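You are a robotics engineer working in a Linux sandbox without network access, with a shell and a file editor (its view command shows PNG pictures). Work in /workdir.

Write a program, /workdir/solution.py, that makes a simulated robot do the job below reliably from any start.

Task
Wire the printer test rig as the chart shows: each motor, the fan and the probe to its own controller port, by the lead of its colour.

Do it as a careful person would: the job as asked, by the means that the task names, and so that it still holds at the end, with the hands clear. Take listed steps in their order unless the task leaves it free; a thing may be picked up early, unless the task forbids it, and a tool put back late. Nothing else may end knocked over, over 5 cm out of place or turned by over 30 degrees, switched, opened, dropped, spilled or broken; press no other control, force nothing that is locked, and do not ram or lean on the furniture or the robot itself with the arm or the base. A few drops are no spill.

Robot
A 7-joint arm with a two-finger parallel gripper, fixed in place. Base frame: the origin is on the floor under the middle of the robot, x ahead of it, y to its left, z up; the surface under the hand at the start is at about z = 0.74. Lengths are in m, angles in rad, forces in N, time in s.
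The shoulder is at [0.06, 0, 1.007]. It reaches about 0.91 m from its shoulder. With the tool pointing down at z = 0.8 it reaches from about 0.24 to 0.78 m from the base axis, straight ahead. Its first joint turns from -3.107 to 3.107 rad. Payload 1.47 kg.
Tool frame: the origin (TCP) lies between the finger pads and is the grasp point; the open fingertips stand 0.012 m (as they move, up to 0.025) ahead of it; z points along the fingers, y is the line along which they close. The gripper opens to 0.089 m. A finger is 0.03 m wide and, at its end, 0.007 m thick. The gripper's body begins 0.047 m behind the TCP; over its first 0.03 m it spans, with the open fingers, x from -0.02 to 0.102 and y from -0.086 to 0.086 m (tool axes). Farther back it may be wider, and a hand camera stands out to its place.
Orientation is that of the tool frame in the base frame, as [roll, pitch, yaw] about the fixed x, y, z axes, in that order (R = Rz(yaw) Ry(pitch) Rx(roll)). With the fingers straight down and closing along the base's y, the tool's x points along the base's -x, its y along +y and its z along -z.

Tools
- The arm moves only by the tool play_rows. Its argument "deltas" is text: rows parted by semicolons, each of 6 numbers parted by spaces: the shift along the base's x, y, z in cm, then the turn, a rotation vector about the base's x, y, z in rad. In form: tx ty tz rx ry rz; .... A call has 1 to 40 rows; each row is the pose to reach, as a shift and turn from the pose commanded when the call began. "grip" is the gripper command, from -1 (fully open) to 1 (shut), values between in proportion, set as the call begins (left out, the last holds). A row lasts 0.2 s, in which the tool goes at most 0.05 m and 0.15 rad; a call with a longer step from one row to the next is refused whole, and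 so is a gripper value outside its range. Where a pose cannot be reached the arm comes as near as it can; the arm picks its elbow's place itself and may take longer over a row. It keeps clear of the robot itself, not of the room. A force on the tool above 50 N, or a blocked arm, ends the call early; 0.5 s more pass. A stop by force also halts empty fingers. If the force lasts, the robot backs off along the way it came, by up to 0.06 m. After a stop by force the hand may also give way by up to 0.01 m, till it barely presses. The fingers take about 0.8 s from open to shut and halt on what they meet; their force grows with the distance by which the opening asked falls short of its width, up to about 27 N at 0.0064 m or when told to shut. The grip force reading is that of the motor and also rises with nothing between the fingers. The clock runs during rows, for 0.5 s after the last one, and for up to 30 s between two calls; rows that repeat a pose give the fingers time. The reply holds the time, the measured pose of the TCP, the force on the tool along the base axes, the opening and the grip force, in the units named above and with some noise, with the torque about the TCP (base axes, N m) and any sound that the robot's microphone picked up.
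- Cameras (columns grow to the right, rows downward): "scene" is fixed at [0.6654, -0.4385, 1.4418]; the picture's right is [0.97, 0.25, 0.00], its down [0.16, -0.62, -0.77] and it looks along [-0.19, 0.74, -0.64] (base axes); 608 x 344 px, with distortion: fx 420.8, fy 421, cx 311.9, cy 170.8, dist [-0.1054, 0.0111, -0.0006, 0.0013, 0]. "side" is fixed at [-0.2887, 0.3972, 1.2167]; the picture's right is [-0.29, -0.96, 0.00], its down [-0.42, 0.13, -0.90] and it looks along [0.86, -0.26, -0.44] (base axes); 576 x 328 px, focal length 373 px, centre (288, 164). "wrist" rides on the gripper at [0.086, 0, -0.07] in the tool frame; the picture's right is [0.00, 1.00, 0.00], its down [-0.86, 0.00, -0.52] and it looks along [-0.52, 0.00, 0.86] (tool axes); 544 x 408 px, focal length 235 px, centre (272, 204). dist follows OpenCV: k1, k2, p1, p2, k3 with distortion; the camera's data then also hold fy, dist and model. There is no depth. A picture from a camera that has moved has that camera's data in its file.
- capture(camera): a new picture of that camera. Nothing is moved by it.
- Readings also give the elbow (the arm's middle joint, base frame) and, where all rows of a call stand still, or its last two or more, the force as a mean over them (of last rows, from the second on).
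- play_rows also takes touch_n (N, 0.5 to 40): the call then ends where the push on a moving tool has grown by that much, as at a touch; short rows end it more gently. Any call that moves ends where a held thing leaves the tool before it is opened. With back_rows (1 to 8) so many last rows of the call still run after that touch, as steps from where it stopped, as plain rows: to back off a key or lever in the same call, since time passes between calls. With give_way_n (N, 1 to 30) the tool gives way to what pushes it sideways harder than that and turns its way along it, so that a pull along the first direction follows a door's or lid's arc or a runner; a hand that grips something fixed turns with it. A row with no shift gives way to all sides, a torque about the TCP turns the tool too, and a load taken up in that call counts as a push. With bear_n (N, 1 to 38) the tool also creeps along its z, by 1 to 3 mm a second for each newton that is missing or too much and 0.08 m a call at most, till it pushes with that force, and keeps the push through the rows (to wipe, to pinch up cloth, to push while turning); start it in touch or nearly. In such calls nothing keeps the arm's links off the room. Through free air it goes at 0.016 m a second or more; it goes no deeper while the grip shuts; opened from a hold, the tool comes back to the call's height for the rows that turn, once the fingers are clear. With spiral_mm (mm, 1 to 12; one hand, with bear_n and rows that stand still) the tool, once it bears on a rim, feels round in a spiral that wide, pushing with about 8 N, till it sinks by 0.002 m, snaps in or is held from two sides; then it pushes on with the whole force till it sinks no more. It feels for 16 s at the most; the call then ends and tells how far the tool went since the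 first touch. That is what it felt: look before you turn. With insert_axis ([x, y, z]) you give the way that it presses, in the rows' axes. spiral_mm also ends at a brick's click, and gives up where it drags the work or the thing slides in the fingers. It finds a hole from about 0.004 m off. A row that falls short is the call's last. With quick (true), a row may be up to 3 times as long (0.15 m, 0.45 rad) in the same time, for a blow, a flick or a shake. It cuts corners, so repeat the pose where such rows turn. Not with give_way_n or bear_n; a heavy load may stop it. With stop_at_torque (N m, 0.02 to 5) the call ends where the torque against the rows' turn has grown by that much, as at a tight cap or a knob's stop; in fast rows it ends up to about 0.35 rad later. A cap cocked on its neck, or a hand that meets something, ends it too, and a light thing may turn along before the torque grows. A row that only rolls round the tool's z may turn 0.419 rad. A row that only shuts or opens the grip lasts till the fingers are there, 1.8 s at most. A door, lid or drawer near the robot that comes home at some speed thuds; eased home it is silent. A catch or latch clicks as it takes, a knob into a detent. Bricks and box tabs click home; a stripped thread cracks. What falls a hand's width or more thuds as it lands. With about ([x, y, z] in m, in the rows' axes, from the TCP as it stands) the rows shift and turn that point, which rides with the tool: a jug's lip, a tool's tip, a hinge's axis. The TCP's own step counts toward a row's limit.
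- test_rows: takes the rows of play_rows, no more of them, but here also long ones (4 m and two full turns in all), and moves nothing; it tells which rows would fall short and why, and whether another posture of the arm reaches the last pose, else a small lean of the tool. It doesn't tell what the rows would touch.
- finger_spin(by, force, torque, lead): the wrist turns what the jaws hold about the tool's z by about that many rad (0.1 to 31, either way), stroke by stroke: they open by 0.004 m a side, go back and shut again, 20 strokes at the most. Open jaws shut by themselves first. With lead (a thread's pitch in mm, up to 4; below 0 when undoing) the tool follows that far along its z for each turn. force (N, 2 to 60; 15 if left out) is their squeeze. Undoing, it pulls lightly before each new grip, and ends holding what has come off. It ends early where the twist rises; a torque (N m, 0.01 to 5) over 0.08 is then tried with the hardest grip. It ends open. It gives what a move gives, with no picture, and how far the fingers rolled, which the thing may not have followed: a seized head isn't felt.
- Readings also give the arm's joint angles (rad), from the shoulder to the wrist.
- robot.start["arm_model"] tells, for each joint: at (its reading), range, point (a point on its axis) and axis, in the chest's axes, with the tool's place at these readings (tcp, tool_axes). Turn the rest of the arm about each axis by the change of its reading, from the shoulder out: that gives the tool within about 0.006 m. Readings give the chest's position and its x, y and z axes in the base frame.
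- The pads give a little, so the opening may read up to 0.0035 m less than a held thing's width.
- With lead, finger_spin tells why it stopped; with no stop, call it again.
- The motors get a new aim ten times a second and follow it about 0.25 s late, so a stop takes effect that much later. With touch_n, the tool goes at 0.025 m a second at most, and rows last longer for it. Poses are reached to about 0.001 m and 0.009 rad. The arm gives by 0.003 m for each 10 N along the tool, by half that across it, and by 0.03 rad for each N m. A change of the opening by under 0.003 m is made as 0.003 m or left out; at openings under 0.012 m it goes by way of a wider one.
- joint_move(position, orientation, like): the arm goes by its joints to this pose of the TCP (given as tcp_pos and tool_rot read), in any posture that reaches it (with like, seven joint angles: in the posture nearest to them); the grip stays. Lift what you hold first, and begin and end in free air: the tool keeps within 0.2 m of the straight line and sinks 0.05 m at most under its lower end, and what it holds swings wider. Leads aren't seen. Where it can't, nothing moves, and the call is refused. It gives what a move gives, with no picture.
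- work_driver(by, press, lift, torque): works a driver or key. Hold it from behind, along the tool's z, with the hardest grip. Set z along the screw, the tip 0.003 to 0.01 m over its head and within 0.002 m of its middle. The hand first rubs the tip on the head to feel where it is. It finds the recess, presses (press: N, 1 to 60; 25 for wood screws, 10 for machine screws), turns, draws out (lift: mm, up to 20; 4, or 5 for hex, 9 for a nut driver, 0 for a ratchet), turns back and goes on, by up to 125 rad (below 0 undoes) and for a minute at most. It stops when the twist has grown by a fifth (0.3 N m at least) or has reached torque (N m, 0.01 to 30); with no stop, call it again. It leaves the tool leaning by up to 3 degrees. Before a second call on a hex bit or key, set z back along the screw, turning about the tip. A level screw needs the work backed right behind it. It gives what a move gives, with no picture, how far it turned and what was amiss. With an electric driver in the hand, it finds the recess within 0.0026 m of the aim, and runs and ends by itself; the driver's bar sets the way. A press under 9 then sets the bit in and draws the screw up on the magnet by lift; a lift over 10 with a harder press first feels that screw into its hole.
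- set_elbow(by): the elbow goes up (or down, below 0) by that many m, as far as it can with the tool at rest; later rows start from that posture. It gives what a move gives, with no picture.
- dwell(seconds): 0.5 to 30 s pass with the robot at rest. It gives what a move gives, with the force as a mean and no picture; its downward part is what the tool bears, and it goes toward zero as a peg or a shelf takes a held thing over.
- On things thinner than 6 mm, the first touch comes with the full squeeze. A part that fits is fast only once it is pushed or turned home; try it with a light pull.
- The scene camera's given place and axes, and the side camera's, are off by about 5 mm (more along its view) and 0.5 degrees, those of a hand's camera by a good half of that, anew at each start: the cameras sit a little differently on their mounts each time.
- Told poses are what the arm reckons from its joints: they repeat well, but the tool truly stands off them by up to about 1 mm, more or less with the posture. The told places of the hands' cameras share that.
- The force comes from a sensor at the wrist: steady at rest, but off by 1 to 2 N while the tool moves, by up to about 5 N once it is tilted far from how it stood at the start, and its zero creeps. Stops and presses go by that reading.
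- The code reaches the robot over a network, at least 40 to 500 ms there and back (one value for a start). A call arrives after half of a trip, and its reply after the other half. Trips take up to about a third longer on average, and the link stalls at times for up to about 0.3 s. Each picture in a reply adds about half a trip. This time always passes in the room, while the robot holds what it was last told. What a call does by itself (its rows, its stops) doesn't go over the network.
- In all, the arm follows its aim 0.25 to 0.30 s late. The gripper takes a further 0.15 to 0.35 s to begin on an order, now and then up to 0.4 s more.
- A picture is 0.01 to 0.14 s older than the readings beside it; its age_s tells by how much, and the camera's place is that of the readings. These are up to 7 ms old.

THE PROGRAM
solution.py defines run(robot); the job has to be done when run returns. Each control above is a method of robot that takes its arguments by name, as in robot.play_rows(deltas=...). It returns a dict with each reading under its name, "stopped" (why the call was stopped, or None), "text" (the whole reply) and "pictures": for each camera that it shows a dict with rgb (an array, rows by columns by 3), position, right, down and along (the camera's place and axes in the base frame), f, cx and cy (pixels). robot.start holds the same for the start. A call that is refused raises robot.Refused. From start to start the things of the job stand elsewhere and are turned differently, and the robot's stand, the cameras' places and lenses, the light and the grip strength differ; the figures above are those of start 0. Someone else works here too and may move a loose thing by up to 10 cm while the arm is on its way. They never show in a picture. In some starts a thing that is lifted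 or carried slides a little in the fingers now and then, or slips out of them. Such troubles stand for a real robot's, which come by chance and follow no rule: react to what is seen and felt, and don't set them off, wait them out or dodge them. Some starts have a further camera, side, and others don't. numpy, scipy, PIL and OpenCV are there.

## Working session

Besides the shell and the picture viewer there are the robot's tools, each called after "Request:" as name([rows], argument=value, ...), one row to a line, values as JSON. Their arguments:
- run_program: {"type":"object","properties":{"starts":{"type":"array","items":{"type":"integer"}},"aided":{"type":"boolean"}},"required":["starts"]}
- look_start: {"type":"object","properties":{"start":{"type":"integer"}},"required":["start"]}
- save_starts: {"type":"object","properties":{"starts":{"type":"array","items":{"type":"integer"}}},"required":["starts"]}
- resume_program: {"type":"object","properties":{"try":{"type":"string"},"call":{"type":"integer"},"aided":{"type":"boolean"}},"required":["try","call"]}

Start 0 reads:
time: 0.0
tcp_pos: [0.4242, 0.3014, 1.0864]
tool_rot: [-3.141, 0.0, -3.142]
wrist_force: [0.0, 0.0, 0.0]
ft_torque: [0.0, 0.0, 0.0]
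gripper_width: 0.0888
gripper_force: 0.0
joint angles: [0.681, -0.019, 0.01, 1.719, 0.0, 1.442, -2.45]
elbow: [0.096, 0.0302, 1.3011]
chest position: [-0.0003, 0.0, 1.0069]
chest axes: [[1.0, -0.0002, 0.0], [0.0002, 1.0, 0.0], [0.0, 0.0, 1.0]]
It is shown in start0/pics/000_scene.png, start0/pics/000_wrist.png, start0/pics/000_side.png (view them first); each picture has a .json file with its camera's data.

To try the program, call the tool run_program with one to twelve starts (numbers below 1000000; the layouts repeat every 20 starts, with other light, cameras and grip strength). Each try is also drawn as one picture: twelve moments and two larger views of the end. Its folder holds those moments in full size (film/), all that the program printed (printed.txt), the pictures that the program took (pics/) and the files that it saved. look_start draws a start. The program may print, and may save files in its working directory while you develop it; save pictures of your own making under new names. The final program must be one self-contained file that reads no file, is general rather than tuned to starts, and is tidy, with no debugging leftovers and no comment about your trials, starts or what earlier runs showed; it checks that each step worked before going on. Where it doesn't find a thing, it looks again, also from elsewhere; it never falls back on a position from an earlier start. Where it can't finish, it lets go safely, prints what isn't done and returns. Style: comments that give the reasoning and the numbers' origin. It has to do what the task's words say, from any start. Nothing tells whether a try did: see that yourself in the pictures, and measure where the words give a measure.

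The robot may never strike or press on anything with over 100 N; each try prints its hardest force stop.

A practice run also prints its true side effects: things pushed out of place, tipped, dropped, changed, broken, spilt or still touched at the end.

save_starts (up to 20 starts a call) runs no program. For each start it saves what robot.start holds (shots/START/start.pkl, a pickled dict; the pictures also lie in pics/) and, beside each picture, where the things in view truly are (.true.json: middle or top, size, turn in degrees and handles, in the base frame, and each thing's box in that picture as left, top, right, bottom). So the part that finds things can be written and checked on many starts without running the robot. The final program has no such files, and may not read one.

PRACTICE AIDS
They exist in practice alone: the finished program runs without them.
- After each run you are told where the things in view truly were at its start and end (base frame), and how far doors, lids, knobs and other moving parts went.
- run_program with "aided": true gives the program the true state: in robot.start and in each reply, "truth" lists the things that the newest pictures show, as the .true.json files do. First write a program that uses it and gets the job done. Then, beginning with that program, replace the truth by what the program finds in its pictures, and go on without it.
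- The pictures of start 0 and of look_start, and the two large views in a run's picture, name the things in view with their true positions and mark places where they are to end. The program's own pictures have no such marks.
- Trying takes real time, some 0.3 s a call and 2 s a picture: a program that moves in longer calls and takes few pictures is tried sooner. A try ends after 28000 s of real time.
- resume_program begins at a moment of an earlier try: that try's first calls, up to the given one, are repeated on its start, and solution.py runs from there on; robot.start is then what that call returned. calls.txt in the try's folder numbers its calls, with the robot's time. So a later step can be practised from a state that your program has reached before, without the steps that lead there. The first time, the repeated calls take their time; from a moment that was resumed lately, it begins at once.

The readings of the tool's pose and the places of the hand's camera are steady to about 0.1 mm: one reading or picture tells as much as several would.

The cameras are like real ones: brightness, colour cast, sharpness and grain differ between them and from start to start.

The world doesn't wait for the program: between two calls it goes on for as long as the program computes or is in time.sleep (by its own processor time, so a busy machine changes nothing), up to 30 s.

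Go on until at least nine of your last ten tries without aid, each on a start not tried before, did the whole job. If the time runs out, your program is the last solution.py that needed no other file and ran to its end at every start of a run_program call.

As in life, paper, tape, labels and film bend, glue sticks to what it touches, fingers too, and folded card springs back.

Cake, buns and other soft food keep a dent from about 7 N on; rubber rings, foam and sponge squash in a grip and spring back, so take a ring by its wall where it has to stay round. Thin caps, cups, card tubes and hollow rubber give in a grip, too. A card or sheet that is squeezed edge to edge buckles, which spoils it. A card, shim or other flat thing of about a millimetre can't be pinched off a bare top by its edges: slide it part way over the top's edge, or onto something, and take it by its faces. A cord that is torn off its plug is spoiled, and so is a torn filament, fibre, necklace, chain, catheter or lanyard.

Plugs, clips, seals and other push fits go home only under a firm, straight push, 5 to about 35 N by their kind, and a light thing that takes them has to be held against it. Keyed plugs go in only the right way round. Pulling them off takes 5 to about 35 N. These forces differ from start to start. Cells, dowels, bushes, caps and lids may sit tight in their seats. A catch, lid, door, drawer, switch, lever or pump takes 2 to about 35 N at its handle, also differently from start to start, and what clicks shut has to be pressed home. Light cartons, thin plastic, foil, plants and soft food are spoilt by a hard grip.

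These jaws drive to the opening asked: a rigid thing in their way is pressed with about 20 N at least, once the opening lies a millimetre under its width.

```bash
cd /workdir && ls -laR . | head -50 && cat start0/pics/*.json && nproc && free -g && python3 -c "import sys,cv2,numpy,scipy;print(sys.version,cv2.__version__,numpy.__version__,scipy.__version__)"; pip list 2>/dev/null
```

```text
.:
total 16
drwxr-xr-x  4 agent agent 4096 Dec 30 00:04 .
drwxr-xr-x 22 root  root  4096 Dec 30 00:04 ..
drwxr-xr-x  2 agent agent 4096 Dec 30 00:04 pics
drwxr-xr-x  3 agent agent 4096 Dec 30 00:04 start0

./pics:
total 8
drwxr-xr-x 2 agent agent 4096 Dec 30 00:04 .
drwxr-xr-x 4 agent agent 4096 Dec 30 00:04 ..

./start0:
total 12
drwxr-xr-x 3 agent agent 4096 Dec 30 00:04 .
drwxr-xr-x 4 agent agent 4096 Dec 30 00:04 ..
drwxr-xr-x 2 agent agent 4096 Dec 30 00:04 pics

./start0/pics:
total 1104
drwxr-xr-x 2 agent agent   4096 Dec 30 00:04 .
drwxr-xr-x 3 agent agent   4096 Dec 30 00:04 ..
-rw-r--r-- 1 agent agent    276 Jan  1  1970 000_scene.json
-rw-r--r-- 1 agent agent 338913 Jan  1  1970 000_scene.png
-rw-r--r-- 1 agent agent    199 Jan  1  1970 000_side.json
-rw-r--r-- 1 agent agent 375687 Jan  1  1970 000_side.png
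-rw-r--r-- 1 agent agent    196 Jan  1  1970 000_wrist.json
-rw-r--r-- 1 agent agent 390130 Jan  1  1970 000_wrist.png
{"position": [0.6654, -0.4385, 1.4418], "right": [0.9686, 0.2486, 0.0], "down": [0.159, -0.6194, -0.7688], "along": [-0.1911, 0.7447, -0.6395], "f": 420.8, "cx": 311.9, "cy": 170.8, "fy": 421.0, "dist": [-0.1054, 0.0111, -0.0006, 0.0013, 0], "model": "radial", "age_s": 0.092}{"position": [-0.2887, 0.3972, 1.2167], "right": [-0.2891, -0.9573, 0.0], "down": [-0.4222, 0.1275, -0.8975], "along": [0.8592, -0.2594, -0.441], "f": 372.8, "cx": 288.0, "cy": 164.0, "age_s": 0.078}{"position": [0.3384, 0.3005, 1.1561], "right": [0.0016, 1.0, 0.0005], "down": [0.8571, -0.0016, 0.5151], "along": [0.5151, -0.0004, -0.8571], "f": 234.9, "cx": 272.0, "cy": 204.0, "age_s": 0.036}2
               total        used        free      shared  buff/cache   available
Mem:               3           0           3           0           0           3
Swap:              0           0           0
3.13.15 (main, Aug  5 2026, 12:25:43) [GCC 15.3.0] 4.12.0 2.3.5 1.16.1
```

View /workdir/start0/pics/000_scene.png

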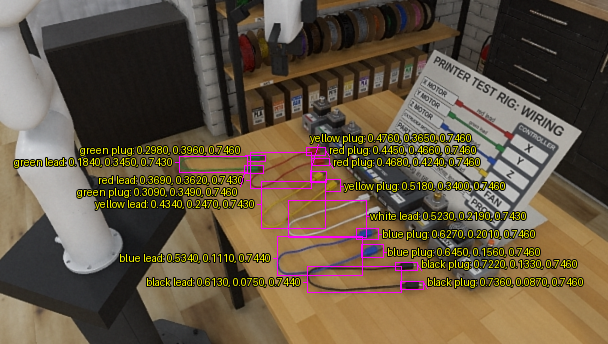

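View /workdir/start0/pics/000_wrist.png

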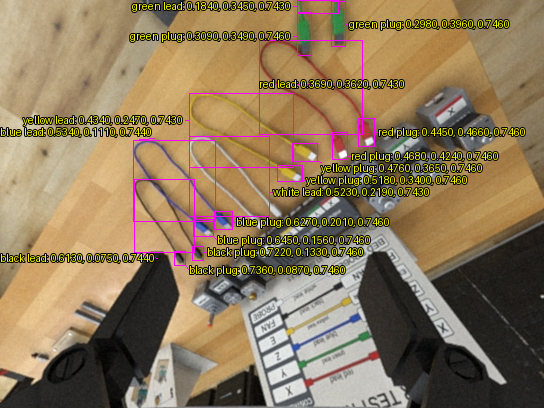

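View /workdir/start0/pics/000_side.png

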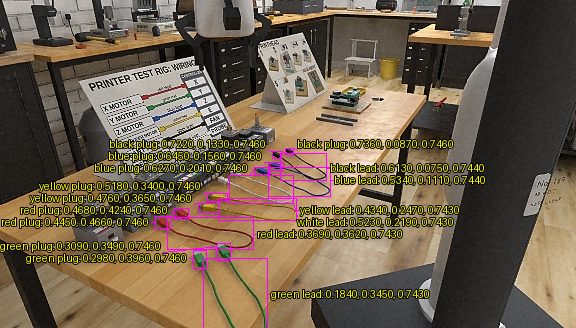

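Request:
save_starts(starts=[0,1,2,3,4,5,6,7,8,9,10,11,12,13,14,15,16,17,18,19])

```text
shots/0: start.pkl, pics/000_scene.true.json, pics/000_wrist.true.json, pics/000_side.true.json
shots/1: start.pkl, pics/000_scene.true.json, pics/000_wrist.true.json, pics/000_side.true.json
shots/2: start.pkl, pics/000_scene.true.json, pics/000_wrist.true.json, pics/000_side.true.json
shots/3: start.pkl, pics/000_scene.true.json, pics/000_wrist.true.json, pics/000_side.true.json
shots/4: start.pkl, pics/000_scene.true.json, pics/000_wrist.true.json, pics/000_side.true.json
shots/5: start.pkl, pics/000_scene.true.json, pics/000_wrist.true.json, pics/000_side.true.json
shots/6: start.pkl, pics/000_scene.true.json, pics/000_wrist.true.json, pics/000_side.true.json
shots/7: start.pkl, pics/000_scene.true.json, pics/000_wrist.true.json, pics/000_side.true.json
shots/8: start.pkl, pics/000_scene.true.json, pics/000_wrist.true.json, pics/000_side.true.json
shots/9: start.pkl, pics/000_scene.true.json, pics/000_wrist.true.json, pics/000_side.true.json
shots/10: start.pkl, pics/000_scene.true.json, pics/000_wrist.true.json, pics/000_side.true.json
shots/11: start.pkl, pics/000_scene.true.json, pics/000_wrist.true.json, pics/000_side.true.json
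shots/12: start.pkl, pics/000_scene.true.json, pics/000_wrist.true.json, pics/000_side.true.json
shots/13: start.pkl, pics/000_scene.true.json, pics/000_wrist.true.json, pics/000_side.true.json
shots/14: start.pkl, pics/000_scene.true.json, pics/000_wrist.true.json, pics/000_side.true.json
shots/15: start.pkl, pics/000_scene.true.json, pics/000_wrist.true.json, pics/000_side.true.json
shots/16: start.pkl, pics/000_scene.true.json, pics/000_wrist.true.json, pics/000_side.true.json
shots/17: start.pkl, pics/000_scene.true.json, pics/000_wrist.true.json, pics/000_side.true.json
shots/18: start.pkl, pics/000_scene.true.json, pics/000_wrist.true.json, pics/000_side.true.json
shots/19: start.pkl, pics/000_scene.true.json, pics/000_wrist.true.json, pics/000_side.true.json
```

```bash
cd /workdir && ls -la shots/0 shots/0/pics && cat shots/0/pics/000_scene.true.json && python3 -c "
import pickle
s=pickle.load(open('shots/0/start.pkl','rb'))
for k,v in s.items():
    if k=='pictures':
        for c,p in v.items(): print(c,{a:(b.shape if hasattr(b,'shape') else b) for a,b in p.items()})
    else: print(k,':',v)
"
```

```text
shots/0:
total 1832
drwxr-xr-x  3 agent agent    4096 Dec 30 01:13 .
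drwxr-xr-x 22 agent agent    4096 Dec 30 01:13 ..
drwxr-xr-x  2 agent agent    4096 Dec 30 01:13 pics
-rw-r--r--  1 agent agent 1863278 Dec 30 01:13 start.pkl

shots/0/pics:
total 1088
drwxr-xr-x 2 agent agent   4096 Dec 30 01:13 .
drwxr-xr-x 3 agent agent   4096 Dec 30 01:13 ..
-rw-r--r-- 1 agent agent    276 Jan  1  1970 000_scene.json
-rw-r--r-- 1 agent agent 329119 Jan  1  1970 000_scene.png
-rw-r--r-- 1 agent agent   2978 Jan  1  1970 000_scene.true.json
-rw-r--r-- 1 agent agent    199 Jan  1  1970 000_side.json
-rw-r--r-- 1 agent agent 368217 Jan  1  1970 000_side.png
-rw-r--r-- 1 agent agent   2978 Jan  1  1970 000_side.true.json
-rw-r--r-- 1 agent agent    196 Jan  1  1970 000_wrist.json
-rw-r--r-- 1 agent agent 379935 Jan  1  1970 000_wrist.png
-rw-r--r-- 1 agent agent   2968 Jan  1  1970 000_wrist.true.json
{"time_s": 0.0, "things": [{"name": "red lead", "centre": [0.369, 0.362, 0.743], "corners": [[0.421, 0.453, 0.746], [0.312, 0.307, 0.742], [0.336, 0.286, 0.742], [0.444, 0.411, 0.746]], "top_z": 0.746, "box": [250, 152, 311, 188]}, {"name": "red plug", "centre": [0.445, 0.466, 0.746], "size": [0.015, 0.012, 0.039], "yaw": -61.0, "tilt": 90, "foot_top_z": [0.74, 0.752], "box": [306, 147, 325, 155]}, {"name": "red plug", "centre": [0.468, 0.424, 0.746], "size": [0.015, 0.012, 0.039], "yaw": -61.0, "tilt": 90, "foot_top_z": [0.74, 0.752], "box": [311, 158, 329, 165]}, {"name": "green lead", "centre": [0.184, 0.345, 0.743], "corners": [[0.102, 0.343, 0.742], [0.111, 0.311, 0.742], [0.282, 0.343, 0.746], [0.271, 0.39, 0.746]], "top_z": 0.746, "box": [179, 156, 247, 172]}, {"name": "green plug", "centre": [0.298, 0.396, 0.746], "size": [0.015, 0.012, 0.039], "yaw": -77.0, "tilt": 90, "foot_top_z": [0.74, 0.752], "box": [247, 155, 265, 161]}, {"name": "green plug",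 "centre": [0.309, 0.349, 0.746], "size": [0.015, 0.012, 0.039], "yaw": -77.0, "tilt": 90, "foot_top_z": [0.74, 0.752], "box": [244, 165, 263, 173]}, {"name": "blue lead", "centre": [0.534, 0.111, 0.744], "corners": [[0.458, 0.093, 0.742], [0.476, 0.055, 0.742], [0.624, 0.139, 0.747], [0.604, 0.186, 0.746]], "top_z": 0.747, "box": [277, 236, 362, 275]}, {"name": "blue plug", "centre": [0.627, 0.201, 0.746], "size": [0.015, 0.012, 0.039], "yaw": -56.0, "tilt": 90, "foot_top_z": [0.74, 0.752], "box": [356, 228, 378, 239]}, {"name": "blue plug", "centre": [0.645, 0.156, 0.746], "size": [0.015, 0.012, 0.039], "yaw": -50.0, "tilt": 88, "foot_top_z": [0.74, 0.753], "box": [361, 244, 383, 257]}, {"name": "yellow lead", "centre": [0.434, 0.247, 0.743], "corners": [[0.462, 0.341, 0.746], [0.382, 0.188, 0.742], [0.412, 0.169, 0.742], [0.504, 0.316, 0.746]], "top_z": 0.746, "box": [261, 181, 325, 228]}, {"name": "yellow plug", "centre": [0.476, 0.365, 0.746], "size": [0.015, 0.012, 0.039], "yaw": -31.0, "tilt": 90, "foot_top_z": [0.74, 0.752], "box": [310, 171, 326, 182]}, {"name": "yellow plug", "centre": [0.518, 0.34, 0.746], "size": [0.015, 0.012, 0.039], "yaw": -31.0, "tilt": 90, "foot_top_z": [0.74, 0.752], "box": [325, 179, 340, 191]}, {"name": "black lead", "centre": [0.613, 0.075, 0.744], "corners": [[0.531, 0.07, 0.747], [0.537, 0.042, 0.749], [0.712, 0.08, 0.746], [0.697, 0.124, 0.746]], "top_z": 0.749, "box": [307, 266, 401, 292]}, {"name": "black plug", "centre": [0.722, 0.133, 0.746], "size": [0.012, 0.012, 0.036], "yaw": -70.0, "tilt": 90, "foot_top_z": [0.74, 0.752], "box": [395, 262, 417, 270]}, {"name": "black plug", "centre": [0.736, 0.087, 0.746], "size": [0.012, 0.012, 0.036], "yaw": -74.0, "tilt": 90, "foot_top_z": [0.74, 0.752], "box": [400, 281, 423, 289]}, {"name":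 "white lead", "centre": [0.523, 0.219, 0.743], "corners": [[0.451, 0.182, 0.742], [0.467, 0.158, 0.742], [0.613, 0.26, 0.746], [0.583, 0.297, 0.746]], "top_z": 0.746, "box": [288, 200, 366, 237]}]}stopped : None
text : time: 0.0
tcp_pos: [0.4242, 0.3014, 1.0864]
tool_rot: [-3.141, 0.0, -3.142]
wrist_force: [0.0, 0.0, 0.0]
ft_torque: [0.0, 0.0, 0.0]
gripper_width: 0.0888
gripper_force: 0.0
joint angles: [0.681, -0.019, 0.01, 1.719, 0.0, 1.442, -2.45]
elbow: [0.096, 0.0302, 1.3011]
chest position: [-0.0003, 0.0, 1.0069]
chest axes: [[1.0, -0.0002, 0.0], [0.0002, 1.0, 0.0], [0.0, 0.0, 1.0]]
time : 0.0
tcp_pos : [0.4242, 0.3014, 1.0864]
tool_rot : [-3.141, 0.0, -3.142]
wrist_force : [0.0, 0.0, 0.0]
ft_torque : [0.0, 0.0, 0.0]
gripper_width : 0.0888
gripper_force : 0.0
joint angles : [0.681, -0.019, 0.01, 1.719, 0.0, 1.442, -2.45]
elbow : [0.096, 0.0302, 1.3011]
chest position : [-0.0003, 0.0, 1.0069]
chest axes : [[1.0, -0.0002, 0.0], [0.0002, 1.0, 0.0], [0.0, 0.0, 1.0]]
scene {'position': (3,), 'right': (3,), 'down': (3,), 'along': (3,), 'f': 420.8, 'cx': 311.9, 'cy': 170.8, 'fy': 421.0, 'dist': (5,), 'model': 'radial', 'age_s': 0.092, 'rgb': (344, 608, 3)}
wrist {'position': (3,), 'right': (3,), 'down': (3,), 'along': (3,), 'f': 234.9, 'cx': 272.0, 'cy': 204.0, 'age_s': 0.036, 'rgb': (408, 544, 3)}
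side {'position': (3,), 'right': (3,), 'down': (3,), 'along': (3,), 'f': 372.8, 'cx': 288.0, 'cy': 164.0, 'age_s': 0.078, 'rgb': (328, 576, 3)}
arm_model : {'at': [0.68103, -0.01885, 0.0103, 1.7195, 0.00035, 1.44077, -2.45027], 'range': [[-3.05433, 3.05433], [-2.02458, 2.05949], [-3.05433, 3.05433], [-0.05236, 3.15905], [-3.05433, 3.05433], [-1.65806, 3.10669], [-3.05433, 3.05433]], 'point': [[0.06, 0.0, 0.0], [0.06, 0.0, 0.0], [0.0557, -0.0035, 0.2929], [0.0961, 0.03, 0.2939], [0.3655, 0.2529, 0.3264], [0.3655, 0.2529, 0.3264], [0.4241, 0.3014, 0.2294]], 'axis': [[0.0, 0.0, 1.0], [-0.6296, 0.7769, 0.0], [-0.0146, -0.0119, 0.9998], [-0.6376, 0.7704, -0.0002], [0.7639, 0.6322, -0.1295], [-0.6376, 0.7704, 0.0001], [0.0, 0.0002, -1.0]], 'slides': [False, False, False, False, False, False, False], 'tcp': [0.4241, 0.3014, 0.0796], 'tool_axes': [[-1.0, -0.0001, 0.0], [-0.0001, 1.0, 0.0002], [0.0, 0.0002, -1.0]]}
```

```bash
cd /workdir && mkdir -p v && cat > mont.py <<'E'
import sys,cv2,numpy as np
# usage: mont.py out cols scale files...
out,cols,sc=sys.argv[1],int(sys.argv[2]),float(sys.argv[3])
ims=[cv2.imread(f) for f in sys.argv[4:]]
ims=[cv2.resize(i,None,fx=sc,fy=sc,interpolation=cv2.INTER_CUBIC if sc>1 else cv2.INTER_AREA) for i in ims]
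h=max(i.shape[0] for i in ims);w=max(i.shape[1] for i in ims)
rows=(len(ims)+cols-1)//cols
M=np.zeros((rows*h,cols*w,3),np.uint8)
for k,i in enumerate(ims):
    M[k//cols*h:k//cols*h+i.shape[0],k%cols*w:k%cols*w+i.shape[1]]=i
    cv2.putText(M,sys.argv[4+k][-32:],(k%cols*w+3,k//cols*h+12),0,0.4,(0,255,255),1)
cv2.imwrite(out,M)
E
python3 mont.py v/a.png 1 2.5 shots/0/pics/000_scene.png; python3 mont.py v/b.png 1 2.5 shots/0/pics/000_wrist.png; python3 mont.py v/c.png 1 2.5 shots/0/pics/000_side.png
python3 mont.py v/s1.png 3 1 shots/{0,1,2,3,4,5,6,7,8,9,10,11}/pics/000_scene.png;python3 mont.py v/s2.png 3 1 shots/{12,13,14,15,16,17,18,19}/pics/000_scene.png
python3 mont.py v/w1.png 3 1 shots/{0,1,2,3,4,5,6,7,8}/pics/000_wrist.png;python3 mont.py v/w2.png 4 0.9 shots/{9,10,11,12,13,14,15,16,17,18,19}/pics/000_wrist.png
```

```text
(no output)
```

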